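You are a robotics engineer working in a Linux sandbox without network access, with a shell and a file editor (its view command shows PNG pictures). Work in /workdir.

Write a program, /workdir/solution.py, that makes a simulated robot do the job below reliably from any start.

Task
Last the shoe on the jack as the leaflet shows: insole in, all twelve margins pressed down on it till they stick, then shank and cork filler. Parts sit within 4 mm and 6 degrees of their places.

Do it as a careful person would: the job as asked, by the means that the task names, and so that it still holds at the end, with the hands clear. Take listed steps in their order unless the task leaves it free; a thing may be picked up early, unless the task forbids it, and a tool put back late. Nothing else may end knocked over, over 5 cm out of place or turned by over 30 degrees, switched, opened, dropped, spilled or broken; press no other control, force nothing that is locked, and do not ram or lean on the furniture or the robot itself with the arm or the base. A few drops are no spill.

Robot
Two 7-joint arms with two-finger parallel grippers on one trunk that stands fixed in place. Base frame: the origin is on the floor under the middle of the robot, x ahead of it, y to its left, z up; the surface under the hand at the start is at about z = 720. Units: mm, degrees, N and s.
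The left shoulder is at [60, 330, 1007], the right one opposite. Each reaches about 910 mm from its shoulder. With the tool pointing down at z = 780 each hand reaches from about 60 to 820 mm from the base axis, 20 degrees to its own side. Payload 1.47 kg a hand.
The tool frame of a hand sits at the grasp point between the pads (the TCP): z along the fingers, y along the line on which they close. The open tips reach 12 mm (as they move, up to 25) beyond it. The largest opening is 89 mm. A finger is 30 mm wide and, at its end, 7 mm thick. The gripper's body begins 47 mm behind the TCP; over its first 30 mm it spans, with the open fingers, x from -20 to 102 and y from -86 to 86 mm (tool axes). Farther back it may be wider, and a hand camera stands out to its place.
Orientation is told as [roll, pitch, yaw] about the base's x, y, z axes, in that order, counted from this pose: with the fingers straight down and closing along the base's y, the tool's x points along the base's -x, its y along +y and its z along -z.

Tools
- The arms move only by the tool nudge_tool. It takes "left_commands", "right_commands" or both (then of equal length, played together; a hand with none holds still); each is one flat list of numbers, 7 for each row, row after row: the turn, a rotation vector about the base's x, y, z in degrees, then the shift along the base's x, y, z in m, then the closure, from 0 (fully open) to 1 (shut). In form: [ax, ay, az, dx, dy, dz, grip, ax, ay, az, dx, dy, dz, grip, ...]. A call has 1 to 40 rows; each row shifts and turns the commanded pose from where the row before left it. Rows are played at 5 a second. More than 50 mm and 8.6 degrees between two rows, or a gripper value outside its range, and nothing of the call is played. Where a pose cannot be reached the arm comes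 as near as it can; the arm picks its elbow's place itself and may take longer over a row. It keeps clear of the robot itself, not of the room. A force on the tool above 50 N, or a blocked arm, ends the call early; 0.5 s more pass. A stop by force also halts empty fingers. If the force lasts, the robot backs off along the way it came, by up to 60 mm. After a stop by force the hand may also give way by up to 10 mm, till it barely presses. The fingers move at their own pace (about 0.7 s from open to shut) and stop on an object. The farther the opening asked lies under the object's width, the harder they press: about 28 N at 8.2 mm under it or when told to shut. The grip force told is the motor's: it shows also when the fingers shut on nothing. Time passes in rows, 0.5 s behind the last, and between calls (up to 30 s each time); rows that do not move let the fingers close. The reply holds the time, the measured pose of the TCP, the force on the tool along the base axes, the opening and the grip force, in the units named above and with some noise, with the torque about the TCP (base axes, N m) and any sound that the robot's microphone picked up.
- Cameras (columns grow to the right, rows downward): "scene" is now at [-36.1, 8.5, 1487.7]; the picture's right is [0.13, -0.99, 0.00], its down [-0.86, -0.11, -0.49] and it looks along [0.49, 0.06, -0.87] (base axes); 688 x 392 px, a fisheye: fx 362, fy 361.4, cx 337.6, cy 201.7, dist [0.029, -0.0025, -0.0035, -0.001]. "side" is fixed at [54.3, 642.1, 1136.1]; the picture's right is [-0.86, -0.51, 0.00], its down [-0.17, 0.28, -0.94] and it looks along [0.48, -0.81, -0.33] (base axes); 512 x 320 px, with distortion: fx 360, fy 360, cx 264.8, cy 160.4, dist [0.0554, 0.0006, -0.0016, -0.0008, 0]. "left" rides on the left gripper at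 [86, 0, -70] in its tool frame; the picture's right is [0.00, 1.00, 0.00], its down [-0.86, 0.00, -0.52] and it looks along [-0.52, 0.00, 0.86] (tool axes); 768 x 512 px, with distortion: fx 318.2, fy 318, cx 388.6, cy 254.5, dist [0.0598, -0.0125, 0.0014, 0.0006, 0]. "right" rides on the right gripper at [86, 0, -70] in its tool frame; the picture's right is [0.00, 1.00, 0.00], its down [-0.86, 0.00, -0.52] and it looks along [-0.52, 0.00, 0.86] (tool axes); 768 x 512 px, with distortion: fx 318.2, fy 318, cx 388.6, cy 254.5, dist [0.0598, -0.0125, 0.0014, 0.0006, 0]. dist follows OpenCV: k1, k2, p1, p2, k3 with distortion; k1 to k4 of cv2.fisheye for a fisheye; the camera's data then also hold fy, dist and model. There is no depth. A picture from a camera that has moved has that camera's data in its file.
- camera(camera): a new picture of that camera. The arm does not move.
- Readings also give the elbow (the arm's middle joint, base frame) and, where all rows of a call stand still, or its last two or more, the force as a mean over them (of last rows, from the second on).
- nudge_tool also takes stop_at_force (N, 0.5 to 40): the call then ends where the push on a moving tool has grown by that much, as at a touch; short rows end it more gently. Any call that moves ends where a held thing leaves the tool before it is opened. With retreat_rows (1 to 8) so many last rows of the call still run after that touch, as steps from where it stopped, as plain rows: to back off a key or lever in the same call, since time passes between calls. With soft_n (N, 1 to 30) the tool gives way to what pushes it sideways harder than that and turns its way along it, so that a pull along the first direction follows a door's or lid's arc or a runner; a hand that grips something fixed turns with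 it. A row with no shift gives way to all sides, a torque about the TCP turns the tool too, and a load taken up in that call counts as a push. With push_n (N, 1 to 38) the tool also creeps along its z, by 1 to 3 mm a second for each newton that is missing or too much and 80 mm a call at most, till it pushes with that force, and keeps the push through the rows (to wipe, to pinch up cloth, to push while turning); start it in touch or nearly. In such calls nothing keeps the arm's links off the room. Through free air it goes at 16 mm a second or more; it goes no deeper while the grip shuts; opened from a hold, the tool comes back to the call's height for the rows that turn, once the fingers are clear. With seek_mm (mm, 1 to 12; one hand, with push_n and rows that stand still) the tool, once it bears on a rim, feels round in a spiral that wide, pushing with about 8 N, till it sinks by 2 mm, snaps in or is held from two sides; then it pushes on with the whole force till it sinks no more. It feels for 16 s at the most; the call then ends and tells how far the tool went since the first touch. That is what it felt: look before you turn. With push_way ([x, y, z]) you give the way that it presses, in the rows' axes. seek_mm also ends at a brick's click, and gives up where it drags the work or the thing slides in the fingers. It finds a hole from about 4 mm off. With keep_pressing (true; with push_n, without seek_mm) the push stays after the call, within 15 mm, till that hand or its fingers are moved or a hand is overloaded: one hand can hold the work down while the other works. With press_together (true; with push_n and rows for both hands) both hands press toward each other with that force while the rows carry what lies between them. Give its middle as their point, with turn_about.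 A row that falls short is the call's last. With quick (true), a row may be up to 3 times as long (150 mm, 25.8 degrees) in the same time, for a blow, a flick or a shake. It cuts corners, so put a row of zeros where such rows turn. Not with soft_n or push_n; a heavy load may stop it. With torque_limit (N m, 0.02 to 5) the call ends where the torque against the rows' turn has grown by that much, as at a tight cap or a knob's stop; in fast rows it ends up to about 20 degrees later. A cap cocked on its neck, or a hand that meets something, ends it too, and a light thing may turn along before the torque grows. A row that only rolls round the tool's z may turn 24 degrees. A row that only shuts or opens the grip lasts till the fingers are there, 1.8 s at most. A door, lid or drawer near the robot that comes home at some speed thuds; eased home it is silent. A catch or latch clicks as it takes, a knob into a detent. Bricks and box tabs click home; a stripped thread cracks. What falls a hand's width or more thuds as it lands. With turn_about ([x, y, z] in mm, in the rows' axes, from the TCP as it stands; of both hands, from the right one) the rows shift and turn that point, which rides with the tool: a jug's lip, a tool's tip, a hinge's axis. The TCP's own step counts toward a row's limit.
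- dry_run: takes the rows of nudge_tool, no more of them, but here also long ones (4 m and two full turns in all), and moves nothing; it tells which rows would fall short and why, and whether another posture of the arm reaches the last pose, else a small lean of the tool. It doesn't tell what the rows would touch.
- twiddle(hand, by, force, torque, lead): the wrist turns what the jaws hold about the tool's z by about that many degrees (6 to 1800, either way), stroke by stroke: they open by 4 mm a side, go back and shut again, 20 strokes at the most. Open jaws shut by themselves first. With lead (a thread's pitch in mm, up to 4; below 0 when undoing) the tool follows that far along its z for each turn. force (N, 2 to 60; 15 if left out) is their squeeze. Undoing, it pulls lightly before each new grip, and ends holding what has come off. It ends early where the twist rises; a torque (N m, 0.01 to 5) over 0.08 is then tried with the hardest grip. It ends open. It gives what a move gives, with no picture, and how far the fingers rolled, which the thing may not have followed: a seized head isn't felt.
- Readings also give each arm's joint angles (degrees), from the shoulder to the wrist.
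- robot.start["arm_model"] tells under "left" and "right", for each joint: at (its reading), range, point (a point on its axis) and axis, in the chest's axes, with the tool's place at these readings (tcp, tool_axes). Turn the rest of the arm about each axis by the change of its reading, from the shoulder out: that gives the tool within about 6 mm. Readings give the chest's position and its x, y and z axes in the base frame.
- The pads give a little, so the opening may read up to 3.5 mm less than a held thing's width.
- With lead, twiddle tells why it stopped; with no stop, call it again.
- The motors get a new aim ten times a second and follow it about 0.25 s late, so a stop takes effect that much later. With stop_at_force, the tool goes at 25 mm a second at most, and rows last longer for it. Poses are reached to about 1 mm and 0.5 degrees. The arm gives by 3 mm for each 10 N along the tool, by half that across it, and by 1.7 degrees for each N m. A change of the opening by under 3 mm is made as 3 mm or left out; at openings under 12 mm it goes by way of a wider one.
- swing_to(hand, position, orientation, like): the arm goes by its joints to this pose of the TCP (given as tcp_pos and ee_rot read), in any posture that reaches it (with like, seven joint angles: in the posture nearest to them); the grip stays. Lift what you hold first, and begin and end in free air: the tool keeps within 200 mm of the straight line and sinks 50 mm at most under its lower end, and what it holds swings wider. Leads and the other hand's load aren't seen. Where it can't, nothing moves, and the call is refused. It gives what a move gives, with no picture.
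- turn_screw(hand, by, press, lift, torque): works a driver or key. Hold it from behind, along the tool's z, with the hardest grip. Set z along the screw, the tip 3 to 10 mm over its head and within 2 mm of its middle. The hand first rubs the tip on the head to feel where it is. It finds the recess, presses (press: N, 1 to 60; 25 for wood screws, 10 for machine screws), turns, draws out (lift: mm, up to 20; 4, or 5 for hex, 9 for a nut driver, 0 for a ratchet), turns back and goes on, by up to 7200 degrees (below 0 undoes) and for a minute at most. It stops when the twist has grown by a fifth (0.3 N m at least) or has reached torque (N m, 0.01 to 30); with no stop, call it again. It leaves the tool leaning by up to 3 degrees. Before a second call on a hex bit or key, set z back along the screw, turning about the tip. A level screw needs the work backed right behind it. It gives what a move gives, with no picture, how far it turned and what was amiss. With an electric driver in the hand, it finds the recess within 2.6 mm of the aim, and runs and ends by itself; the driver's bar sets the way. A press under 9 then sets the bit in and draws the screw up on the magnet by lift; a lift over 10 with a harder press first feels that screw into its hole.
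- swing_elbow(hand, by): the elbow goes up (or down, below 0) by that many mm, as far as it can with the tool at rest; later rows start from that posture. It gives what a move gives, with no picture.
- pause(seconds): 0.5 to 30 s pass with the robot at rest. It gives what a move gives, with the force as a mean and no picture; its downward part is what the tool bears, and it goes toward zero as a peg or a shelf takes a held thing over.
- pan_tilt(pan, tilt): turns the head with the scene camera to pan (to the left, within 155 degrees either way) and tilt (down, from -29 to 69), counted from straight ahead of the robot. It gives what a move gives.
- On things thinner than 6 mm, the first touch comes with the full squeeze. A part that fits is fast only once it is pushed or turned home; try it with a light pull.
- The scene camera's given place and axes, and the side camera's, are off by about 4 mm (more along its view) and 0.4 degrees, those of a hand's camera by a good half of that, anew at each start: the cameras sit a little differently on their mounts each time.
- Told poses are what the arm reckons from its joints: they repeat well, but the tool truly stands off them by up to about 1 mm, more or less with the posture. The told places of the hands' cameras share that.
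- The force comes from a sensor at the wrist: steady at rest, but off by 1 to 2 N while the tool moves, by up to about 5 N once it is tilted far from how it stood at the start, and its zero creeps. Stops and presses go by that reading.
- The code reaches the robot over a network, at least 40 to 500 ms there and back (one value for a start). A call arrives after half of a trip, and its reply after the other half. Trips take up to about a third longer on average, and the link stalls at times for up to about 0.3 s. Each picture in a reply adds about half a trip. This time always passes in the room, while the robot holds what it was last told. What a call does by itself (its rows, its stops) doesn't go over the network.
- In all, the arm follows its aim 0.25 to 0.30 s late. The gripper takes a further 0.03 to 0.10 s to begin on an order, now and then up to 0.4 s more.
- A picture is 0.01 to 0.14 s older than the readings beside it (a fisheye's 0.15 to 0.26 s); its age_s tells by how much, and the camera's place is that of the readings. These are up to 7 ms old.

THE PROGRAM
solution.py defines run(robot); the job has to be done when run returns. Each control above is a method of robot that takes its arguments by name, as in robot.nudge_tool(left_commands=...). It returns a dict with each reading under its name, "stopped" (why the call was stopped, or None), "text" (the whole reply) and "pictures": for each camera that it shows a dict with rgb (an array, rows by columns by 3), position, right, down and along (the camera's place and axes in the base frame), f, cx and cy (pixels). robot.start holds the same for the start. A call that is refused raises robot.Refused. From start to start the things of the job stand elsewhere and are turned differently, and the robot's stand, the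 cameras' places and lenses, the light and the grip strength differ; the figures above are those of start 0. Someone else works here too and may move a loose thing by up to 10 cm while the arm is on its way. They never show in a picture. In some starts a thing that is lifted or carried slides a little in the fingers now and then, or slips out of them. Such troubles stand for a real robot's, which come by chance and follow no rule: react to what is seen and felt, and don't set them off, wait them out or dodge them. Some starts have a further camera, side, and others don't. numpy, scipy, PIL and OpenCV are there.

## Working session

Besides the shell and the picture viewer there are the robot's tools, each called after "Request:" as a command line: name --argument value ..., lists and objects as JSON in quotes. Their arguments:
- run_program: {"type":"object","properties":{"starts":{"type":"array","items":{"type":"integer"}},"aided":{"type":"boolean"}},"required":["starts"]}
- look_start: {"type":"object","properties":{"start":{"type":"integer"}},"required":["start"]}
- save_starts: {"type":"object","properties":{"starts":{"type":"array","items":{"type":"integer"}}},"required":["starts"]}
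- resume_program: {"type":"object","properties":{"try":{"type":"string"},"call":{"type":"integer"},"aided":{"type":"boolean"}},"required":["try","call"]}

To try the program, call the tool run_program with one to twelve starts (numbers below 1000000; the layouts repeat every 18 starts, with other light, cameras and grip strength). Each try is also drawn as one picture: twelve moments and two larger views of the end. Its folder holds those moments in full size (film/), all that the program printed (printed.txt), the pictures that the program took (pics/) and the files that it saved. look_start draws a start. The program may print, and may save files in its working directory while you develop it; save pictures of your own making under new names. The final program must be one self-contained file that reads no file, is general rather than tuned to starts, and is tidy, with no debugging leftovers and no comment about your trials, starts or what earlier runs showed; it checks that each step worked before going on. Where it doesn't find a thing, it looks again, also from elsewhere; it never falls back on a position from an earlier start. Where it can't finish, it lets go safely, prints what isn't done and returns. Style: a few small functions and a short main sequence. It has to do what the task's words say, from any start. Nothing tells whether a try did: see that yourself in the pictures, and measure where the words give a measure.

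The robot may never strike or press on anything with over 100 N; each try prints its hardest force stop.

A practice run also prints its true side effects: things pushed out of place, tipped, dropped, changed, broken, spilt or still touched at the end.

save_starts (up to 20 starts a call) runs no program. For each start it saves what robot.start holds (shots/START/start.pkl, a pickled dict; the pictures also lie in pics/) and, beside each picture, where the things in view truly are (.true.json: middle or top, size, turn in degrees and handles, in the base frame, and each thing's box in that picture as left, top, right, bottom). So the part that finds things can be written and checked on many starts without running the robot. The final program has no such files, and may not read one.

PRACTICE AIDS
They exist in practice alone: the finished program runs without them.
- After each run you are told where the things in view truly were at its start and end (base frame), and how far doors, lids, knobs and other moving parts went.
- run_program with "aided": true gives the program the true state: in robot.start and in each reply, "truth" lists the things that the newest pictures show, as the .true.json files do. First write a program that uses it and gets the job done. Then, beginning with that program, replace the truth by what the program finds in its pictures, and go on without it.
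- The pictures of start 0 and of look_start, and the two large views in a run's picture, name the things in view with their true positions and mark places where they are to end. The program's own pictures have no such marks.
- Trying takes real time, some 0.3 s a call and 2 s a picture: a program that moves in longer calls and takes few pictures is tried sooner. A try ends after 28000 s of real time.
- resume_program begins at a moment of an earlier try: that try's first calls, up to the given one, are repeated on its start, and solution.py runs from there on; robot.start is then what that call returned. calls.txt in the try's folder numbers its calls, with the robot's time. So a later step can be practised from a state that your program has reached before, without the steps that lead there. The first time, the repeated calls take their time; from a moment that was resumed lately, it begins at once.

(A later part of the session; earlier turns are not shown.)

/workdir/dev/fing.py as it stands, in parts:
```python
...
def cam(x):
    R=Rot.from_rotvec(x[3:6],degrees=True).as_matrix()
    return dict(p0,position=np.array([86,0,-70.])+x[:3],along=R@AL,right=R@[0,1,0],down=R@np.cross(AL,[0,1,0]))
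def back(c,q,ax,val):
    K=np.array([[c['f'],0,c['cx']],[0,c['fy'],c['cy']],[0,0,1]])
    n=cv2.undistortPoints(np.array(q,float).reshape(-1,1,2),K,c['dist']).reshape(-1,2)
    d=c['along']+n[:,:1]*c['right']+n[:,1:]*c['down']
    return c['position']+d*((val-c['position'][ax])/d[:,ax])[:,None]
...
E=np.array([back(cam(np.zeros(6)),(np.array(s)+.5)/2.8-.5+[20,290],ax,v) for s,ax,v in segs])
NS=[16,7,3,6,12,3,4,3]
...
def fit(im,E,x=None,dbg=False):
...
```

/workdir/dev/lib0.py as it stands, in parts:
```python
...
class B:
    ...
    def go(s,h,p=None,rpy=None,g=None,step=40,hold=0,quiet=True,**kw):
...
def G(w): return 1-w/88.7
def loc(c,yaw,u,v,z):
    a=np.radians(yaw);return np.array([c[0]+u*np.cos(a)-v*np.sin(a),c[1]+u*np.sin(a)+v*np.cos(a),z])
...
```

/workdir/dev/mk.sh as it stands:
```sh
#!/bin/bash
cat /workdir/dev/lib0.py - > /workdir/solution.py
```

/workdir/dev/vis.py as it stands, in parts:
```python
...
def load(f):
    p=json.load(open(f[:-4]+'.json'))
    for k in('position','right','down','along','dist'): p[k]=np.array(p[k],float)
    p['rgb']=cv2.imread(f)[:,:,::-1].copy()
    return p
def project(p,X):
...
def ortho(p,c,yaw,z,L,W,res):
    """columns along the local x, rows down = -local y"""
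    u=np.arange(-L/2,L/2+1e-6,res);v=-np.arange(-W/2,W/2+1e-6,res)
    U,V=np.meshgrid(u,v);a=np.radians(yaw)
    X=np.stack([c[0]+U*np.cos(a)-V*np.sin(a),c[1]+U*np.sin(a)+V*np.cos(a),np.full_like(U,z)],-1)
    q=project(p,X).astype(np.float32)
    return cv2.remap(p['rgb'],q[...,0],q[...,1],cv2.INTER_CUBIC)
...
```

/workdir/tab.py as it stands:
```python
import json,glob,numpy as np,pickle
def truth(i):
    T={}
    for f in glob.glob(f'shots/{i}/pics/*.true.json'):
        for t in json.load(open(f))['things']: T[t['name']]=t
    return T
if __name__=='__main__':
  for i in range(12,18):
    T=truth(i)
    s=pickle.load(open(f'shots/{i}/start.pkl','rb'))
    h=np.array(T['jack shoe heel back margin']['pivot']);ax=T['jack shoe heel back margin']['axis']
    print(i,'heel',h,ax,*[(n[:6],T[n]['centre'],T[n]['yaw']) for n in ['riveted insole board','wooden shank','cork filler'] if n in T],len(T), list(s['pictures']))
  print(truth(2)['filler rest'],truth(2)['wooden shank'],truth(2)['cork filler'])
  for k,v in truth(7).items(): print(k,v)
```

View /tmp/a.png

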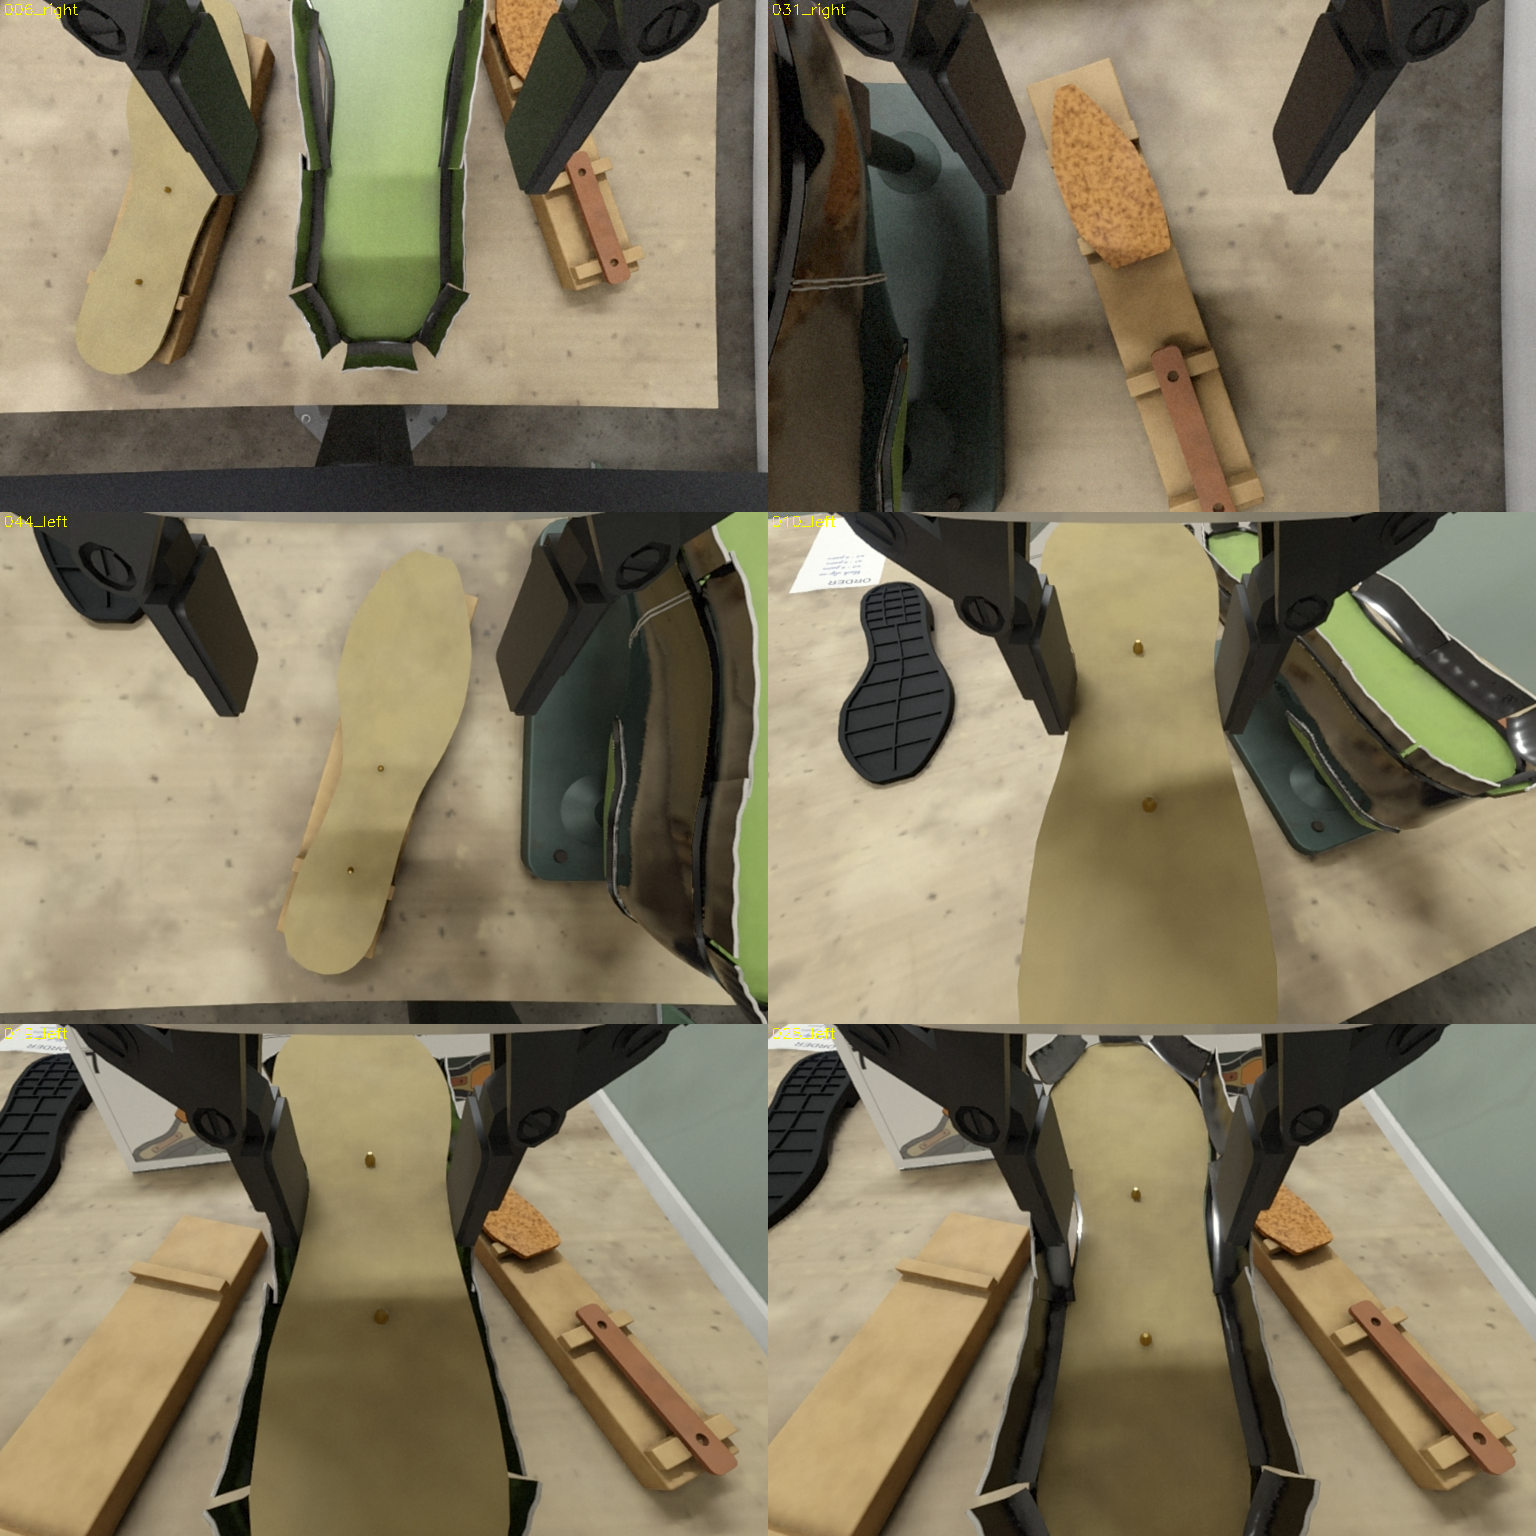

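```bash
cd /workdir; cat > dev/fing2.py <<'EOF'
import sys;sys.path.insert(0,'dev')
from fing import *
ims=[cv2.imread(f)[:,:,::-1] for f in sorted(glob.glob('shots/*/pics/000_left.png')+glob.glob('shots/*/pics/000_right.png'))]
idx=np.r_[0,np.cumsum(NS)];N=idx[-1];c0=cam(np.zeros(6))
for it in range(6):
    F=[fit(i,E) for i in ims]
    good=[f for f in F if ((abs(f[4])<1.5)&(f[3]>.3)).mean()>.45]
    X=np.array([f[0] for f in good]);m=X.mean(0)
    print(it,len(good),'mean',m,'sd',X.std(0),'rms',np.median([np.median(abs(f[4][f[3]>.3])) for f in good]))
    D=np.array([f[4] for f in good]);W=np.array([f[3] for f in good])*(abs(D)<2)
    d=(D*W).sum(0)/(W.sum(0)+1e-6);w=W.mean(0)
    ms=m[:6]*[1,0,1,0,1,0]
    for k,(s,ax,v) in enumerate(segs):
        a=slice(idx[k],idx[k+1]);b=slice(N+idx[k],N+idx[k+1])
        dd=(d[a]*w[a]+d[b]*w[b])/(w[a]+w[b]+1e-6);ww=w[a]+w[b]+1e-3
        t=np.linspace(0,1,NS[k]);co=np.polyfit(t,dd,1,w=np.sqrt(ww))
        q=project(cam(ms),E[k]);tt=(q[1]-q[0])/np.linalg.norm(q[1]-q[0]);n=np.array([-tt[1],tt[0]])
        q=q+(m[6]-np.polyval(co,[0,1]))[:,None]*n
        E[k]=back(c0,q,ax,v)
        if it==5: print(k,(dd-np.polyval(co,t)).round(2),(ww/2).round(1))
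print(E.reshape(-1,6));pickle.dump(E,open('dev/fing.pkl','wb'))
for h in('right','left'):
    for f in sorted(glob.glob(f'runs/003_start0/pics/*{h}.png'))[:(16 if h=='right' else 7):2]:
        r=fit(cv2.imread(f)[:,:,::-1],E);print(f[-13:],r[0],((abs(r[4])<.7)&(r[3]>.3)).mean().round(2))
EOF
python3 dev/fing2.py
```

```text
0 3 mean [ 3.27  0.39 -2.93 -0.17 -0.82 -0.04  1.33] sd [2.13 0.41 2.71 0.15 0.34 0.05 0.04] rms 0.24393372979676675
1 76 mean [ 0.13 -0.11  0.22 -0.02 -0.1  -0.03  0.22] sd [1.69 0.89 1.92 0.23 0.23 0.37 0.11] rms 0.18126227618823887
2 76 mean [-0.01 -0.17  0.03 -0.01  0.   -0.07  0.01] sd [1.67 1.   1.96 0.22 0.23 0.34 0.12] rms 0.1401893145443723
3 76 mean [-0.01 -0.16 -0.01 -0.01  0.01 -0.06 -0.  ] sd [1.67 0.99 1.96 0.22 0.24 0.33 0.12] rms 0.14175594688382434
4 76 mean [-0.   -0.13 -0.03 -0.01  0.   -0.05  0.  ] sd [1.67 1.   1.93 0.23 0.24 0.38 0.12] rms 0.140924391333276
5 76 mean [-0.01 -0.17  0.02 -0.01  0.01 -0.07 -0.  ] sd [1.67 1.   1.96 0.22 0.23 0.34 0.12] rms 0.14370480345499848
0 [ 0.38 -0.13 -0.1  -0.09 -0.03 -0.05 -0.04 -0.03 -0.04  0.   -0.01  0.01  0.02  0.02  0.01  0.08] [1.  1.  1.  1.  1.  0.9 0.9 0.9 0.9 0.9 0.9 0.9 0.9 0.9 0.9 0.9]
1 [ 0.   -0.01  0.01 -0.02  0.02 -0.   -0.01] [0.9 0.8 0.8 0.7 0.7 0.7 0.7]
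2 [ 0.03 -0.06  0.03] [0.8 0.8 0.8]
3 [-0.04  0.02  0.02  0.02  0.02 -0.03] [0.8 0.9 0.8 0.9 0.9 0.9]
4 [ 0.01  0.03 -0.01 -0.02 -0.01 -0.   -0.   -0.01 -0.01  0.01  0.01  0.  ] [0.9 0.9 1.  1.  1.  1.  1.  1.  1.  1.  1.  1. ]
5 [ 0.06 -0.13  0.07] [1.  0.9 0.9]
6 [ 0.31 -0.35 -0.24  0.28] [0.9 0.9 0.9 0.9]
7 [ 0.16 -0.61  0.17] [0.9 0.4 0.8]
[[-13.96 -44.35 -24.48 -13.98 -44.35   8.35]
 [ -9.29 -44.35  10.84  10.81 -44.35  10.9 ]
 [ 15.   -47.2   11.27  15.   -51.27  11.24]
 [ 15.   -52.26   8.75  15.   -52.27  -4.58]
 [ 14.   -53.91  -6.95  14.   -54.02 -26.57]
 [ 17.   -52.55 -29.46  17.   -55.13 -30.04]
 [ 17.   -56.26 -30.48  17.   -57.96 -33.07]
 [ 17.   -58.39 -34.2   17.   -58.19 -36.87]]
000_right.png [-0.9   0.74  3.36 -0.    0.04 -0.04  0.  ] 0.9
006_right.png [-0.9   0.83  3.31  0.03  0.06  0.   -0.03] 0.81
011_right.png [-0.88  0.87  3.36  0.    0.02  0.03 -0.03] 0.84
016_right.png [-0.85  0.9   3.32  0.03  0.03  0.03  0.01] 0.93
020_right.png [-0.85  0.93  3.33  0.03  0.02  0.03 -0.04] 0.84
026_right.png [-0.87  0.97  3.28  0.02  0.02  0.05 -0.03] 0.75
031_right.png [-0.89  0.75  3.36 -0.    0.03 -0.02 -0.02] 0.94
036_right.png [-0.91  0.78  3.3  -0.01  0.06 -0.02 -0.04] 0.87
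/000_left.png [-0.43 -0.5  -0.89 -0.14 -0.27  0.2  -0.02] 0.83
/046_left.png [-0.44 -0.62 -0.92 -0.16 -0.26  0.14 -0.02] 0.89
/051_left.png [-0.51 -0.26 -1.03 -0.06 -0.2   0.27 -0.01] 0.55
/056_left.png [-0.4  -0.76 -0.8  -0.22 -0.32  0.1  -0.03] 0.81
```

```bash
cd /workdir
cat > dev/col.py <<'EOF'
import sys,os;sys.path.insert(0,'dev');sys.path.insert(0,'.')
from vis import *;from tab import truth
np.set_printoptions(precision=2,suppress=True,linewidth=160)
def ch(rgb):
    L=np.log(rgb.astype(float)+10);return np.stack([L[...,0]-L[...,1],L[...,1]-L[...,2],L[...,1]],-1)
S={}
for i in range(38):
    T=truth(i);h=np.array(T['jack shoe heel back margin']['pivot'],float);ax=T['jack shoe heel back margin']['axis']
    yaw=0 if i%18 not in(7,12) else -45
    c=h+142.5*np.array([np.cos(np.radians(yaw)),np.sin(np.radians(yaw)),0])
    for cam in('scene','left','right'):
        p=load(f'shots/{i}/pics/000_{cam}.png')
        tb=ch(ortho(p,c,yaw,720,300,500,4)).reshape(-1,3);tb=tb[(tb[:,2]>4.3)]
        if len(tb)<500: continue
        tb=np.median(tb,0);S.setdefault(('table',cam=='scene'),[]).append(tb)
        for n,cc,y,z,L,W in [('last',c,yaw,834,150,30)]+[(n,T[n]['centre'],T[n]['yaw'],754,L,W) for n,L,W in[('riveted insole board',150,24),('wooden shank',50,4),('cork filler',40,16)] if n in T]:
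            q=project(p,np.array([cc[0],cc[1],z]))
            if not(0<q[0]<p['rgb'].shape[1] and 0<q[1]<p['rgb'].shape[0]): continue
            m=np.median(ch(ortho(p,cc,y,z,L,W,1)).reshape(-1,3),0)
            if m[2]>4.2: S.setdefault((n,cam=='scene'),[]).append(m-tb)
for k,v in sorted(S.items()):
    v=np.array(v);print(k,len(v),*[np.percentile(v[:,j],[2,15,50,85,98]) for j in range(3)])
EOF
python3 dev/col.py; python3 -c "
import sys;sys.path.insert(0,'.')
from tab import truth
for k,v in truth(0).items(): print(k,v)" | cut -c1-330
```

```text
riveted insole board {'name': 'riveted insole board', 'centre': [416.0, 131.0, 754.0], 'size': [282.0, 87.0, 8.0], 'yaw': -17.0, 'tilt': 0, 'foot_top_z': [750.0, 757.0], 'box': [314, -4, 439, 251]}
wooden shank {'name': 'wooden shank', 'centre': [392.0, -185.0, 752.0], 'size': [100.0, 16.0, 4.0], 'yaw': 19.0, 'tilt': 0, 'foot_top_z': [750.0, 754.0], 'box': [-12, 40, 84, 156]}
cork filler {'name': 'cork filler', 'centre': [531.0, -137.0, 752.0], 'size': [98.0, 48.0, 4.0], 'yaw': 19.0, 'tilt': 0, 'foot_top_z': [750.0, 754.0], 'box': [98, 199, 145, 237]}
jack shoe inner waist margin {'name': 'jack shoe inner waist margin', 'centre': [443.0, 8.0, 848.0], 'handles': [[442.0, 9.0, 850.0]], 'moves': 'turns', 'axis': [-1.0, -0.07, 0.0], 'pivot': [443.0, 4.0, 837.0], 'now': 102.0, 'shut_open': [0.0, 102.0], 'box': [187, 138, 229, 238]}
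jack shoe inner ball margin {'name': 'jack shoe inner ball margin', 'centre': [512.0, 22.0, 849.0], 'handles': [[512.0, 22.0, 844.0]], 'moves': 'turns', 'axis': [-0.98, -0.18, 0.0], 'pivot': [513.0, 19.0, 837.0], 'now': 102.0, 'shut_open': [0.0, 102.0], 'box': [229, 228, 265, 299]}
jack shoe inner quarter margin {'name': 'jack shoe inner quarter margin', 'centre': [379.0, 9.0, 847.0], 'handles': [[379.0, 10.0, 844.0]], 'moves': 'turns', 'axis': [-1.0, 0.08, 0.0], 'pivot': [379.0, 6.0, 837.0], 'now': 102.0, 'shut_open': [0.0, 102.0], 'box': [168, 50, 199, 148]}
jack shoe inner heel corner margin {'name': 'jack shoe inner heel corner margin', 'centre': [334.0, 6.0, 847.0], 'handles': [[334.0, 6.0, 845.0]], 'moves': 'turns', 'axis': [-0.89, -0.46, 0.0], 'pivot': [336.0, 3.0, 837.0], 'now': 102.0, 'shut_open': [0.0, 102.0], 'box': [126, -9, 176, 51]}
jack shoe inner toe margin {'name': 'jack shoe inner toe margin', 'centre': [575.0, 14.0, 847.0], 'handles': [[576.0, 15.0, 844.0]], 'moves': 'turns', 'axis': [-0.92, 0.38, 0.0], 'pivot': [574.0, 11.0, 837.0], 'now': 102.0, 'shut_open': [0.0, 102.0], 'box': [252, 289, 262, 312]}
jack shoe heel back margin {'name': 'jack shoe heel back margin', 'centre': [316.0, -25.0, 847.0], 'handles': [[316.0, -25.0, 844.0]], 'moves': 'turns', 'axis': [0.0, -1.0, 0.0], 'pivot': [320.0, -25.0, 837.0], 'now': 102.0, 'shut_open': [0.0, 102.0], 'box': [70, -11, 125, -2]}
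jack shoe outer waist margin {'name': 'jack shoe outer waist margin', 'centre': [443.0, -65.0, 847.0], 'handles': [[442.0, -65.0, 847.0]], 'moves': 'turns', 'axis': [0.99, -0.13, 0.0], 'pivot': [443.0, -61.0, 837.0], 'now': 102.0, 'shut_open': [0.0, 102.0], 'box': [91, 136, 147, 237]}
jack shoe outer quarter margin {'name': 'jack shoe outer quarter margin', 'centre': [378.0, -61.0, 846.0], 'handles': [[378.0, -61.0, 844.0]], 'moves': 'turns', 'axis': [1.0, -0.01, 0.0], 'pivot': [379.0, -58.0, 837.0], 'now': 102.0, 'shut_open': [0.0, 102.0], 'box': [43, 46, 117, 147]}
jack shoe outer heel corner margin {'name': 'jack shoe outer heel corner margin', 'centre': [334.0, -55.0, 847.0], 'handles': [[334.0, -55.0, 844.0]], 'moves': 'turns', 'axis': [0.88, -0.47, 0.0], 'pivot': [336.0, -52.0, 837.0], 'now': 102.0, 'shut_open': [0.0, 102.0], 'box': [33, -12, 77, 50]}
insole rest {'name': 'insole rest', 'centre': [416.0, 131.0, 735.0], 'size': [260.0, 70.0, 30.0], 'yaw': -17.0, 'tilt': 0, 'foot_top_z': [720.0, 750.0], 'box': [314, -4, 446, 242]}
jack shoe outer ball margin {'name': 'jack shoe outer ball margin', 'centre': [514.0, -74.0, 848.0], 'handles': [[514.0, -74.0, 844.0]], 'moves': 'turns', 'axis': [1.0, 0.01, 0.0], 'pivot': [514.0, -70.0, 837.0], 'now': 102.0, 'shut_open': [0.0, 102.0], 'box': [115, 229, 167, 302]}
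jack shoe toe tip margin {'name': 'jack shoe toe tip margin', 'centre': [608.0, -22.0, 846.0], 'handles': [[608.0, -22.0, 844.0]], 'moves': 'turns', 'axis': [0.0, 1.0, 0.0], 'pivot': [605.0, -22.0, 837.0], 'now': 102.0, 'shut_open': [0.0, 102.0]}
jack shoe outer toe margin {'name': 'jack shoe outer toe margin', 'centre': [575.0, -58.0, 847.0], 'handles': [[576.0, -58.0, 844.0]], 'moves': 'turns', 'axis': [0.9, 0.44, 0.0], 'pivot': [574.0, -55.0, 837.0], 'now': 102.0, 'shut_open': [0.0, 102.0], 'box': [153, 289, 211, 341]}Traceback (most recent call last):
  File "/workdir/dev/col.py", line 8, in <module>
    T=truth(i);h=np.array(T['jack shoe heel back margin']['pivot'],float);ax=T['jack shoe heel back margin']['axis']
                          ~^^^^^^^^^^^^^^^^^^^^^^^^^^^^^^
KeyError: 'jack shoe heel back margin'
```

```bash
cd /workdir; cat >> tab.py <<'EOF'
PIV={'heel back':(0,0),'inner heel corner':(16,28),'outer heel corner':(16,-27),'inner quarter':(59,31),'outer quarter':(59,-33),'inner waist':(123,29),'outer waist':(123,-36),'inner ball':(193,44),'outer ball':(194,-45),'inner toe':(254,36),'outer toe':(254,-30),'toe tip':(285,3)}
def shoe(T):
    A=[];B=[]
    for n,p in PIV.items():
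        t=T.get(f'jack shoe {n} margin')
        if t: A.append(complex(p[0]-142.5,p[1]));B.append(complex(*t['pivot'][:2]))
    A=np.array(A);B=np.array(B);r=((B-B.mean())*np.conj(A-A.mean())).sum();r/=abs(r)
    c=B.mean()-r*A.mean();return np.array([c.real,c.imag]),np.degrees(np.angle(r))
EOF
sed -i 's/from tab import truth/from tab import truth,shoe/; s/^    T=truth(i);h=.*/    T=truth(i);c,yaw=shoe(T)/; /yaw=0 if i%18/d; /c=h+142.5/d' dev/col.py; python3 dev/col.py
python3 - <<'EOF'
import sys;sys.path.insert(0,'.')
from tab import *
R={}
for i in range(38):
    T=truth(i);c,y=shoe(T);y0=round(y/45)*45
    if i<20 : print(i,c.round(1),round(y,1),end=' | ')
    for n in PIV:
        t=T.get(f'jack shoe {n} margin')
        if t: R.setdefault(n,[]).append((complex(*t['pivot'][:2])-complex(*c))*np.exp(-1j*np.radians(y)))
print()
for n,v in R.items(): print(n,np.round(np.mean(v),1),np.std(v).round(2))
EOF
```

```text
('cork filler', False) 70 [0.2  0.24 0.27 0.28 0.29] [0.31 0.36 0.39 0.42 0.44] [-0.29 -0.24 -0.21 -0.17 -0.14]
('cork filler', True) 38 [0.23 0.26 0.29 0.3  0.3 ] [0.38 0.4  0.44 0.45 0.47] [-0.32 -0.24 -0.21 -0.18 -0.15]
('last', False) 74 [-0.27 -0.26 -0.23 -0.21 -0.18] [0.04 0.15 0.28 0.33 0.36] [0.08 0.1  0.12 0.16 0.23]
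('last', True) 38 [-0.24 -0.21 -0.2  -0.19 -0.17] [0.04 0.05 0.08 0.12 0.14] [0.18 0.19 0.21 0.24 0.25]
('riveted insole board', False) 65 [-0.11  0.01  0.01  0.02  0.02] [0.04 0.1  0.13 0.14 0.17] [-0.28 -0.03  0.    0.03  0.06]
('riveted insole board', True) 38 [0.01 0.01 0.01 0.02 0.02] [0.14 0.15 0.16 0.17 0.18] [-0.05 -0.01  0.01  0.04  0.07]
('table', False) 76 [0.05 0.08 0.11 0.14 0.16] [0.12 0.17 0.21 0.24 0.29] [4.81 4.98 5.08 5.15 5.31]
('table', True) 38 [0.05 0.08 0.1  0.14 0.16] [0.11 0.14 0.18 0.22 0.24] [4.81 4.89 5.02 5.11 5.17]
('wooden shank', False) 67 [0.01 0.24 0.29 0.32 0.33] [-0.01  0.01  0.08  0.14  0.16] [-0.68 -0.55 -0.48 -0.39 -0.34]
('wooden shank', True) 37 [0.19 0.22 0.26 0.28 0.29] [-0.    0.03  0.06  0.1   0.14] [-0.54 -0.5  -0.43 -0.38 -0.31]
0 [462.5 -25. ] 0.0 | 1 [412.5 -25. ] 0.0 | 2 [412.5 -75. ] 0.0 | 3 [412.5 -75. ] 0.0 | 4 [562.3  24.8] -0.1 | 5 [462.3  75. ] -0.0 | 6 [412.5 -25. ] 0.0 | 7 [627.2 -26.6] -45.0 | 8 [512.5 -25. ] 0.0 | 9 [562.3  25. ] -0.0 | 10 [462.3  25. ] -0.0 | 11 [412.3  25. ] -0.0 | 12 [556.5 -97.4] -45.2 | 13 [412.5 -25. ] 0.0 | 14 [462.5 -75. ] 0.0 | 15 [462.5 -75. ] 0.0 | 16 [512.5 -25. ] -0.0 | 17 [ 462.5 -125. ] 0.0 | 18 [462.5 -25. ] 0.0 | 19 [412.3 -25.2] -0.1 | 
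heel back (-142.8-0j) 0.4
inner heel corner (-126.5+28j) 0.15
outer heel corner (-126.4-27j) 0.14
inner quarter (-83.5+31j) 0.18
outer quarter (-83.8-33j) 0.4
inner waist (-19.5+29j) 0.13
outer waist (-19.4-36.1j) 0.29
inner ball (50.5+44j) 0.18
outer ball (51.6-45j) 0.15
inner toe (111.6+36.1j) 0.15
outer toe (111.6-30.1j) 0.26
toe tip (142.5+3.1j) 0.15
```

```bash
cd /workdir; cat > dev/clear.py <<'EOF'
import sys;sys.path.insert(0,'.')
from tab import *
import cv2
O=pickle.load(open('dev/outl.pkl','rb'))['ins'].astype(np.float32)
def gap(c,y,p,yaw,w,top,z):
    yk=np.interp(w,[8,30,64,88.7],[56,65,78.5,86])
    pts=[(x,s*yk) for x in(-9,9) for s in(-1,1)]+[(x,s*52) for x in(-37,0,37) for s in(-1,1)]+[(-105,s*22) for s in(-1,1)]
    if z+80<top: pts+=[(60,s*35) for s in(-1,1)]
    q=(np.array([complex(*a) for a in pts])*np.exp(1j*np.radians(yaw))+p-complex(*c))*np.exp(-1j*np.radians(y))
    d=[-cv2.pointPolygonTest(O,(a.real,a.imag),True) for a in q];k=np.argmin(d)
    return round(d[k]),pts[k]
for i in range(18):
    T=truth(i);c,y=shoe(T);out=[]
    for n,g,dy,w,top,z in [('riveted insole board',-26-4.7j,-3,62,860,770),('wooden shank',0,0,24,841,773),('wooden shank',-14,0,24,841,773),('wooden shank',14,0,24,841,773),('cork filler',-7,0,56,841,770)]:
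        t=T[n];p=complex(*t['centre'][:2])+g*np.exp(1j*np.radians(t['yaw']))
        out.append(gap(c,y,p,t['yaw']+dy,w,top,z))
    rel=lambda n:(np.round((complex(*T[n]['centre'][:2])-complex(*c))*np.exp(-1j*np.radians(y))),round(T[n]['yaw']-y))
    print(i,[(o[0],'k' if abs(o[1][0])==9 else 'c' if o[1][0]==-105 else 'b') for o in out],*[f'{rel(n)[0]}{rel(n)[1]}' for n in('riveted insole board','wooden shank','cork filler')])
EOF
python3 dev/clear.py
```

```text
0 [(54, 'k'), (66, 'k'), (70, 'k'), (62, 'k'), (-3, 'k')] (-46+156j)-17 (-70-160j)19 (68-112j)19
1 [(30, 'k'), (81, 'k'), (85, 'k'), (76, 'k'), (21, 'k')] (16+148j)16 (-92-175j)16 (50-136j)16
2 [(78, 'k'), (18, 'k'), (19, 'k'), (19, 'k'), (-5, 'k')] (-36+193j)16 (-104-113j)0 (44-114j)0
3 [(94, 'k'), (37, 'k'), (34, 'k'), (39, 'k'), (79, 'k')] (-24+198j)-12 (-22-133j)-20 (114-185j)-20
4 [(-2, 'k'), (7, 'k'), (3, 'b'), (10, 'k'), (47, 'k')] (-66+115j)27 (-33-101j)-21 (104-154j)-21
5 [(56, 'k'), (-19, 'k'), (-18, 'k'), (-15, 'k'), (25, 'k')] (4+149j)-22 (-139-69j)-28 (-10-138j)-28
6 [(75, 'k'), (33, 'k'), (33, 'k'), (32, 'k'), (-1, 'k')] (4+164j)-27 (-62-127j)4 (84-116j)4
7 [(56, 'k'), (66, 'b'), (72, 'b'), (59, 'b'), (-19, 'k')] (-21+168j)15 (-55-160j)29 (74-90j)29
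8 [(86, 'k'), (31, 'b'), (26, 'k'), (36, 'b'), (70, 'k')] (-54+193j)-10 (-98-125j)-25 (34-188j)-25
9 [(37, 'b'), (2, 'c'), (1, 'b'), (6, 'c'), (70, 'c')] (29+130j)-25 (-51-104j)-33 (73-185j)-33
10 [(40, 'k'), (56, 'b'), (51, 'k'), (61, 'b'), (81, 'k')] (-25+152j)14 (-67-149j)-19 (71-198j)-19
11 [(84, 'k'), (0, 'b'), (-7, 'b'), (8, 'b'), (57, 'k')] (-64+177j)-26 (-79-96j)-31 (47-172j)-31
12 [(-13, 'k'), (60, 'b'), (66, 'b'), (53, 'b'), (-6, 'k')] (-60+102j)7 (-123-153j)23 (12-96j)23
13 [(-19, 'k'), (87, 'k'), (89, 'k'), (86, 'k'), (79, 'k')] (-40+89j)-3 (-150-176j)-6 (-4-192j)-6
14 [(16, 'k'), (9, 'b'), (4, 'k'), (14, 'b'), (51, 'k')] (-6+118j)-7 (-98-103j)-26 (34-169j)-26
15 [(93, 'k'), (3, 'k'), (-1, 'k'), (8, 'k'), (22, 'k')] (-46+207j)7 (-66-97j)-16 (76-139j)-16
16 [(69, 'k'), (26, 'b'), (22, 'b'), (32, 'b'), (63, 'k')] (4+185j)16 (-84-121j)-24 (50-181j)-24
17 [(73, 'k'), (102, 'b'), (107, 'b'), (97, 'k'), (49, 'k')] (-18+178j)-6 (-132-193j)14 (10-158j)14
```

```bash
cd /workdir; cut -c1-220 runs/010_start0/printed.txt | head -30; cat solution.py | sed -n '/^def run/,$p'
```

```text
 t 3.1 [449.8, 60.1, 999.4] [0.2, -0.2, 89.9] F [0.2, 0.0, -0.2] M [0.01, 0.04, 0.01] w 88.7 0.1  
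 t 7.9 [419.8, -160.3, 1060.3] [90.0, -0.1, 24.7] F [0.6, 0.1, -0.6] M [0.12, 0.03, 0.03] w 88.7 0.0  
 t 9.6 [449.6, 59.9, 999.5] [0.1, -0.1, 89.8] F [0.0, -0.2, 0.1] M [0.02, 0.0, 0.0] w 88.7 0.0  
 t 12.0 [449.6, 59.9, 999.6] [0.1, -0.1, 89.8] F [0.0, -0.2, -0.1] M [0.03, -0.01, 0.0] w 64.0 0.2  
 t 14.4 [449.6, 59.9, 999.6] [0.1, -0.1, 89.8] F [0.0, -0.1, 0.0] M [0.0, -0.01, 0.01] w 30.0 0.0  
 t 16.8 [449.6, 59.9, 999.6] [0.1, -0.1, 89.8] F [0.0, 0.0, 0.1] M [0.0, -0.01, 0.0] w 8.0 0.0  
 t 20.5 [449.9, 59.8, 999.6] [-0.1, 0.1, -0.2] F [0.3, 0.1, -0.1] M [-0.03, 0.06, 0.01] w 64.0 0.0  
 t 30.6 [229.7, -25.1, 860.1] [-0.4, -29.9, 0.0] F [-0.3, -0.2, 0.0] M [0.05, -0.04, 0.02] w 88.7 0.2  
 t 37.2 [428.4, -199.6, 860.1] [60.1, -0.1, 0.3] F [0.5, -0.2, -0.4] M [0.08, 0.02, 0.06] w 88.7 0.1  
 t 43.3 [430.0, 200.3, 859.3] [-60.0, 0.0, -0.3] F [-0.2, 0.6, -0.5] M [-0.11, -0.01, 0.03] w 88.7 0.1  
def run(robot):
    b=B(robot)
    T={t['name']:t for t in robot.start['truth']}
    b.go('right',[330,-350,1050])
    t=T['riveted insole board']
    carry(b,'left','riveted insole board',loc(t['centre'],t['yaw'],-2,-3.2,0),t['yaw'],16,0,753.9+25.2)
    t=T['cork filler']
    carry(b,'right','cork filler',loc(t['centre'],t['yaw'],-12,0,0),t['yaw'],62,39,744+22.8)
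```

```bash
cd /workdir; bash dev/mk.sh <<'EOF'
def run(robot):
    b=B(robot);c=(462.5,-125)
    for h,s in(('left',1),('right',-1)):
        o='right' if s>0 else 'left'
        b.go(o,[330,-350*s,1060],[0,0,0])
        for u,w,z in[(-100,24,782),(-100,62,782),(-26,62,782),(-26,88,782),(55,56,782),(55,56,800),(55,24,782),(100,56,782)]:
            b.go(h,loc(c,0,u,s*150,900),[0,0,0],G(w),hold=3)
            b.go(h,loc(c,0,u,s*150,z))
            r=b.go(h,loc(c,0,u,s*60,z),step=2.5,stop_at_force=2.5)
            print('RES',h,u,w,z,'v',round(r[h+'_tcp_pos'][1]-c[1],1),r[h+'_wrist_force'],r[h+'_moment'])
            b.go(h,loc(c,0,u,s*150,z))
        b.go(h,loc(c,0,0,s*150,1000))
EOF
```

```text
(no output)
```

Request:
run_program --starts '[17]'

```text
start 17: the program ran to its end; ended at 146 s after 68 calls; force stops 0; side effects: none; picture: runs/012_start17/film.png
truly, at the start (base frame, mm): riveted insole board middle [445.0, 53.0, 754.0], turned -6.0 degrees; wooden shank middle [330.0, -318.0, 752.0], turned 14.0 degrees; cork filler middle [473.0, -283.0, 752.0], turned 14.0 degrees; jack shoe inner quarter margin middle [379.0, -91.0, 847.0], turned to 102.0 degrees (shut 0.0, open 102.0); jack shoe inner waist margin middle [443.0, -92.0, 848.0], turned to 102.0 degrees (shut 0.0, open 102.0); jack shoe inner heel corner margin middle [334.0, -94.0, 847.0], turned to 102.0 degrees (shut 0.0, open 102.0); jack shoe inner ball margin middle [512.0, -78.0, 849.0], turned to 102.0 degrees (shut 0.0, open 102.0); jack shoe heel back margin middle [316.0, -125.0, 847.0], turned to 102.0 degrees (shut 0.0, open 102.0); jack shoe outer quarter margin middle [379.0, -161.0, 846.0], turned to 102.0 degrees (shut 0.0, open 102.0); jack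 shoe outer heel corner margin middle [334.0, -155.0, 847.0], turned to 102.0 degrees (shut 0.0, open 102.0); jack shoe outer waist margin middle [443.0, -165.0, 847.0], turned to 102.0 degrees (shut 0.0, open 102.0); jack shoe inner toe margin middle [575.0, -86.0, 847.0], turned to 102.0 degrees (shut 0.0, open 102.0); jack shoe outer ball margin middle [514.0, -174.0, 848.0], turned to 102.0 degrees (shut 0.0, open 102.0); jack shoe outer toe margin middle [575.0, -158.0, 847.0], turned to 102.0 degrees (shut 0.0, open 102.0); jack shoe toe tip margin middle [608.0, -122.0, 846.0], turned to 102.0 degrees (shut 0.0, open 102.0); insole rest middle [445.0, 54.0, 735.0], turned -6.0 degrees
truly, at the end (base frame, mm): riveted insole board middle [445.0, 53.0, 754.0], turned -6.0 degrees; wooden shank middle [330.0, -318.0, 752.0], turned 14.0 degrees; cork filler middle [473.0, -283.0, 752.0], turned 14.0 degrees; jack shoe outer waist margin middle [443.0, -164.0, 847.0], turned to 95.1 degrees (shut 0.0, open 102.0); jack shoe outer ball margin middle [514.0, -172.0, 848.0], turned to 95.1 degrees (shut 0.0, open 102.0); jack shoe outer quarter margin middle [379.0, -160.0, 847.0], turned to 95.0 degrees (shut 0.0, open 102.0); jack shoe outer toe margin middle [575.0, -157.0, 847.0], turned to 95.0 degrees (shut 0.0, open 102.0); jack shoe outer heel corner margin middle [334.0, -155.0, 847.0], turned to 102.0 degrees (shut 0.0, open 102.0); jack shoe inner waist margin middle [443.0, -94.0, 848.0], turned to 95.1 degrees (shut 0.0, open 102.0); jack shoe inner ball margin middle [513.0, -79.0, 849.0], turned to 95.1 degrees (shut 0.0, open 102.0); jack shoe inner quarter margin middle [379.0, -92.0, 847.0], turned to 95.0 degrees (shut 0.0, open 102.0); jack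 shoe heel back margin middle [316.0, -125.0, 847.0], turned to 102.0 degrees (shut 0.0, open 102.0); jack shoe toe tip margin middle [608.0, -122.0, 846.0], turned to 102.0 degrees (shut 0.0, open 102.0); jack shoe inner toe margin middle [575.0, -87.0, 847.0], turned to 95.0 degrees (shut 0.0, open 102.0); jack shoe inner heel corner margin middle [334.0, -94.0, 847.0], turned to 102.0 degrees (shut 0.0, open 102.0); filler rest middle [408.0, -298.0, 735.0], turned 14.0 degrees
truly, parts that move: jack shoe inner quarter margin turns from 0 (shut) to 102 (open) degrees: 102 at the start, 90.5 to 102 on the way, 95 at the end; jack shoe inner waist margin turns from 0 (shut) to 102 (open) degrees: 102 at the start, 62.8 to 102 on the way, 95.1 at the end; jack shoe inner heel corner margin turns from 0 (shut) to 102 (open) degrees: 102 at the start, 102 to 102 on the way, 102 at the end; jack shoe inner ball margin turns from 0 (shut) to 102 (open) degrees: 102 at the start, 43 to 102 on the way, 95.1 at the end; jack shoe heel back margin turns from 0 (shut) to 102 (open) degrees: 102 at the start, 102 to 102 on the way, 102 at the end; jack shoe outer quarter margin turns from 0 (shut) to 102 (open) degrees: 102 at the start, 88.9 to 102 on the way, 95 at the end; jack shoe outer heel corner margin turns from 0 (shut) to 102 (open) degrees: 102 at the start, 102 to 102 on the way, 102 at the end; jack shoe outer waist margin turns from 0 (shut) to 102 (open) degrees: 102 at the start, 62.8 to 102 on the way, 95.1 at the end
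800 v 107.9 [-1.3, 1.5, 1.4] [-0.17, -0.1, -0.04]
 t 63.0 [517.4, -18.6, 780.3] [0.5, -0.1, 0.0] F [-0.4, 1.2, 0.6] M [-0.09, 0.01, -0.02] w 23.8 0.0 stopped in row 20 (left hand): the force on the tool changed by as much as  
RES left 55 24 782 v 106.4 [-0.4, 1.2, 0.6] [-0.09, 0.01, -0.02]
 t 71.3 [562.8, -9.2, 782.2] [0.0, 0.1, -0.1] F [-0.2, 0.4, -0.2] M [0.0, 0.0, 0.0] w 55.4 0.0 stopped in row 16 (left hand): the force on the tool changed by as much as  
RES left 100 56 782 v 115.8 [-0.2, 0.4, -0.2] [0.0, 0.0, 0.0]
 t 86.0 [362.5, -219.9, 782.1] [0.1, 0.2, 0.1] F [0.1, -0.8, -0.2] M [0.01, -0.01, -0.03] w 23.8 0.1 stopped in row 24 (right hand): the force on the tool changed by as much as 
RES right -100 24 782 v -94.9 [0.1, -0.8, -0.2] [0.01, -0.01, -0.03]
 t 94.3 [362.4, -237.7, 782.2] [0.0, -0.1, 0.1] F [-0.1, 0.0, -0.2] M [-0.01, -0.01, 0.0] w 61.9 0.0 stopped in row 17 (right hand): the force on the tool changed by as much as 
RES right -100 62 782 v -112.7 [-0.1, 0.0, -0.2] [-0.01, -0.01, 0.0]
 t 102.4 [436.0, -240.1, 781.6] [-0.1, -0.2, -0.3] F [-0.3, 0.0, -0.1] M [-0.01, -0.02, 0.0] w 61.6 0.0 stopped in row 16 (right hand): the force on the tool changed by as much as 
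RES right -26 62 782 v -115.1 [-0.3, 0.0, -0.1] [-0.01, -0.02, 0.0]
 t 110.0 [437.1, -244.3, 782.4] [0.1, 0.1, 0.1] F [-0.3, -0.8, 0.1] M [0.06, -0.04, 0.0] w 87.5 0.1 stopped in row 15 (right hand): the force on the tool changed by as much as 
RES right -26 88 782 v -119.3 [-0.3, -0.8, 0.1] [0.06, -0.04, 0.0]
 t 117.7 [517.4, -246.7, 782.4] [0.0, 0.1, 0.1] F [-0.1, 0.0, -0.4] M [-0.02, -0.02, 0.0] w 55.4 0.1 stopped in row 13 (right hand): the force on the tool changed by as much as 
RES right 55 56 782 v -121.7 [-0.1, 0.0, -0.4] [-0.02, -0.02, 0.0]
 t 126.0 [517.6, -234.4, 800.2] [0.1, 0.1, 0.1] F [-0.2, -0.6, 0.5] M [0.05, -0.01, 0.01] w 55.4 0.1 stopped in row 18 (right hand): the force on the tool changed by as much as 
RES right 55 56 800 v -109.4 [-0.2, -0.6, 0.5] [0.05, -0.01, 0.01]
 t 135.0 [516.6, -232.6, 781.6] [-0.2, -0.2, 0.1] F [0.0, -0.7, -0.3] M [-0.01, -0.01, -0.02] w 23.8 0.0 stopped in row 20 (right hand): the force on the tool changed by as much as 
RES right 55 24 782 v -107.6 [0.0, -0.7, -0.3] [-0.01, -0.01, -0.02]
 t 143.0 [562.7, -240.1, 782.5] [0.1, -0.1, -0.2] F [-0.2, -0.1, -0.2] M [0.0, -0.03, 0.0] w 56.2 0.0 stopped in row 15 (right hand): the force on the tool changed by as much as 
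RES right 100 56 782 v -115.1 [-0.2, -0.1, -0.2] [0.0, -0.03, 0.0]
```

```bash
cd /workdir; grep RES runs/012_start17/printed.txt
```

```text
RES left -100 24 782 v 93.5 [-0.2, 1.7, -0.2] [-0.13, 0.0, -0.01]
RES left -100 62 782 v 111.1 [-0.4, 0.1, -0.5] [-0.01, -0.06, 0.0]
RES left -26 62 782 v 109.0 [-0.1, 0.0, -0.6] [0.01, -0.01, 0.01]
RES left -26 88 782 v 111.9 [-0.1, 1.2, 0.5] [-0.14, 0.0, 0.0]
RES left 55 56 782 v 117.9 [-0.1, 0.6, -0.3] [-0.03, -0.03, 0.04]
RES left 55 56 800 v 107.9 [-1.3, 1.5, 1.4] [-0.17, -0.1, -0.04]
RES left 55 24 782 v 106.4 [-0.4, 1.2, 0.6] [-0.09, 0.01, -0.02]
RES left 100 56 782 v 115.8 [-0.2, 0.4, -0.2] [0.0, 0.0, 0.0]
RES right -100 24 782 v -94.9 [0.1, -0.8, -0.2] [0.01, -0.01, -0.03]
RES right -100 62 782 v -112.7 [-0.1, 0.0, -0.2] [-0.01, -0.01, 0.0]
RES right -26 62 782 v -115.1 [-0.3, 0.0, -0.1] [-0.01, -0.02, 0.0]
RES right -26 88 782 v -119.3 [-0.3, -0.8, 0.1] [0.06, -0.04, 0.0]
RES right 55 56 782 v -121.7 [-0.1, 0.0, -0.4] [-0.02, -0.02, 0.0]
RES right 55 56 800 v -109.4 [-0.2, -0.6, 0.5] [0.05, -0.01, 0.01]
RES right 55 24 782 v -107.6 [0.0, -0.7, -0.3] [-0.01, -0.01, -0.02]
RES right 100 56 782 v -115.1 [-0.2, -0.1, -0.2] [0.0, -0.03, 0.0]
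```

```bash
cd /workdir
python3 - <<'EOF'
import pickle,numpy as np,cv2
O=pickle.load(open('dev/outl.pkl','rb'))
for k in O:
    a=cv2.approxPolyDP(O[k].astype(np.float32),0.22,True)[:,0];print(k,len(a),np.round(a.astype(float),1).tolist())
import sys;sys.path.insert(0,'dev')
from vis import *
def ch(rgb):
    L=np.log(rgb.astype(float)+10);return np.stack([L[...,0]-L[...,1],L[...,1]-L[...,2],L[...,1]],-1)
import glob
for f in sorted(glob.glob('runs/003_start0/pics/*right.png')):
    p=load(f);t=ch(ortho(p,[450,-270],0,720,200,60,2)).reshape(-1,3);print(f[-13:],np.median(t,0).round(3),end=' ')
EOF
```

```text
ins 66 [[-140.6, -4.3], [-139.8, -9.2], [-137.6, -14.8], [-135.7, -18.3], [-132.3, -22.0], [-128.3, -25.0], [-124.8, -26.9], [-120.2, -28.8], [-113.4, -30.5], [-107.4, -31.2], [-89.5, -32.3], [-44.5, -30.6], [-27.5, -31.5], [-14.6, -32.6], [-1.8, -34.8], [20.6, -40.1], [42.4, -43.0], [54.4, -43.4], [73.3, -41.2], [87.0, -38.4], [96.4, -34.9], [105.6, -30.9], [118.1, -24.7], [121.4, -22.5], [127.6, -19.2], [135.7, -13.4], [138.5, -10.5], [140.1, -8.0], [140.6, -5.0], [140.6, 12.0], [139.8, 15.9], [138.3, 18.5], [135.9, 21.7], [131.9, 24.7], [124.1, 29.2], [122.8, 30.6], [121.8, 32.4], [120.2, 33.6], [114.2, 34.2], [108.6, 36.4], [97.2, 40.2], [85.5, 42.8], [72.5, 43.5], [57.5, 43.1], [51.6, 42.6], [42.8, 40.7], [28.1, 34.3], [24.4, 32.9], [19.9, 30.6], [4.9, 25.2], [-1.8, 23.2], [-13.6, 21.2], [-28.6, 21.6], [-50.5, 23.7], [-74.1, 28.0], [-81.1, 28.7], [-92.1, 29.0], [-113.1, 28.3], [-118.0, 27.6], [-122.8, 26.0], [-129.7, 22.1], [-132.2, 20.4], [-134.9, 17.5], [-138.0, 12.3], [-140.2, 5.7], [-140.6, 2.7]]
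cork 29 [[-48.6, -17.5], [-47.9, -19.3], [-46.7, -20.9], [-44.2, -22.4], [-39.3, -23.2], [-29.5, -24.0], [-17.7, -24.1], [-7.8, -23.3], [-1.0, -22.4], [9.6, -20.1], [28.6, -12.0], [39.1, -6.4], [45.8, -2.4], [47.4, -1.2], [48.5, 0.5], [49.0, 3.4], [48.8, 6.3], [48.1, 8.2], [46.0, 10.3], [31.9, 17.3], [13.1, 23.4], [10.2, 23.8], [0.4, 24.1], [-14.4, 23.7], [-24.2, 22.6], [-45.7, 12.8], [-48.0, 10.9], [-49.0, 8.2], [-48.6, 3.2]]
000_right.png [0.1   0.193 5.136] 004_right.png [0.111 0.232 5.011] 006_right.png [0.11  0.227 5.1  ] 009_right.png [0.113 0.235 5.088] 011_right.png [0.11  0.226 5.069] 013_right.png [0.11  0.229 5.118] 016_right.png [0.096 0.196 4.997] 018_right.png [0.109 0.226 5.118] 020_right.png [0.106 0.225 5.011] 023_right.png [0.107 0.22  5.004] 026_right.png [0.112 0.223 5.088] 029_right.png [0.103 0.194 3.761] 031_right.png [0.134 0.253 4.812] 034_right.png [0.103 0.203 5.069] 036_right.png [0.096 0.172 5.142] 039_right.png [0.106 0.212 5.069] 
```

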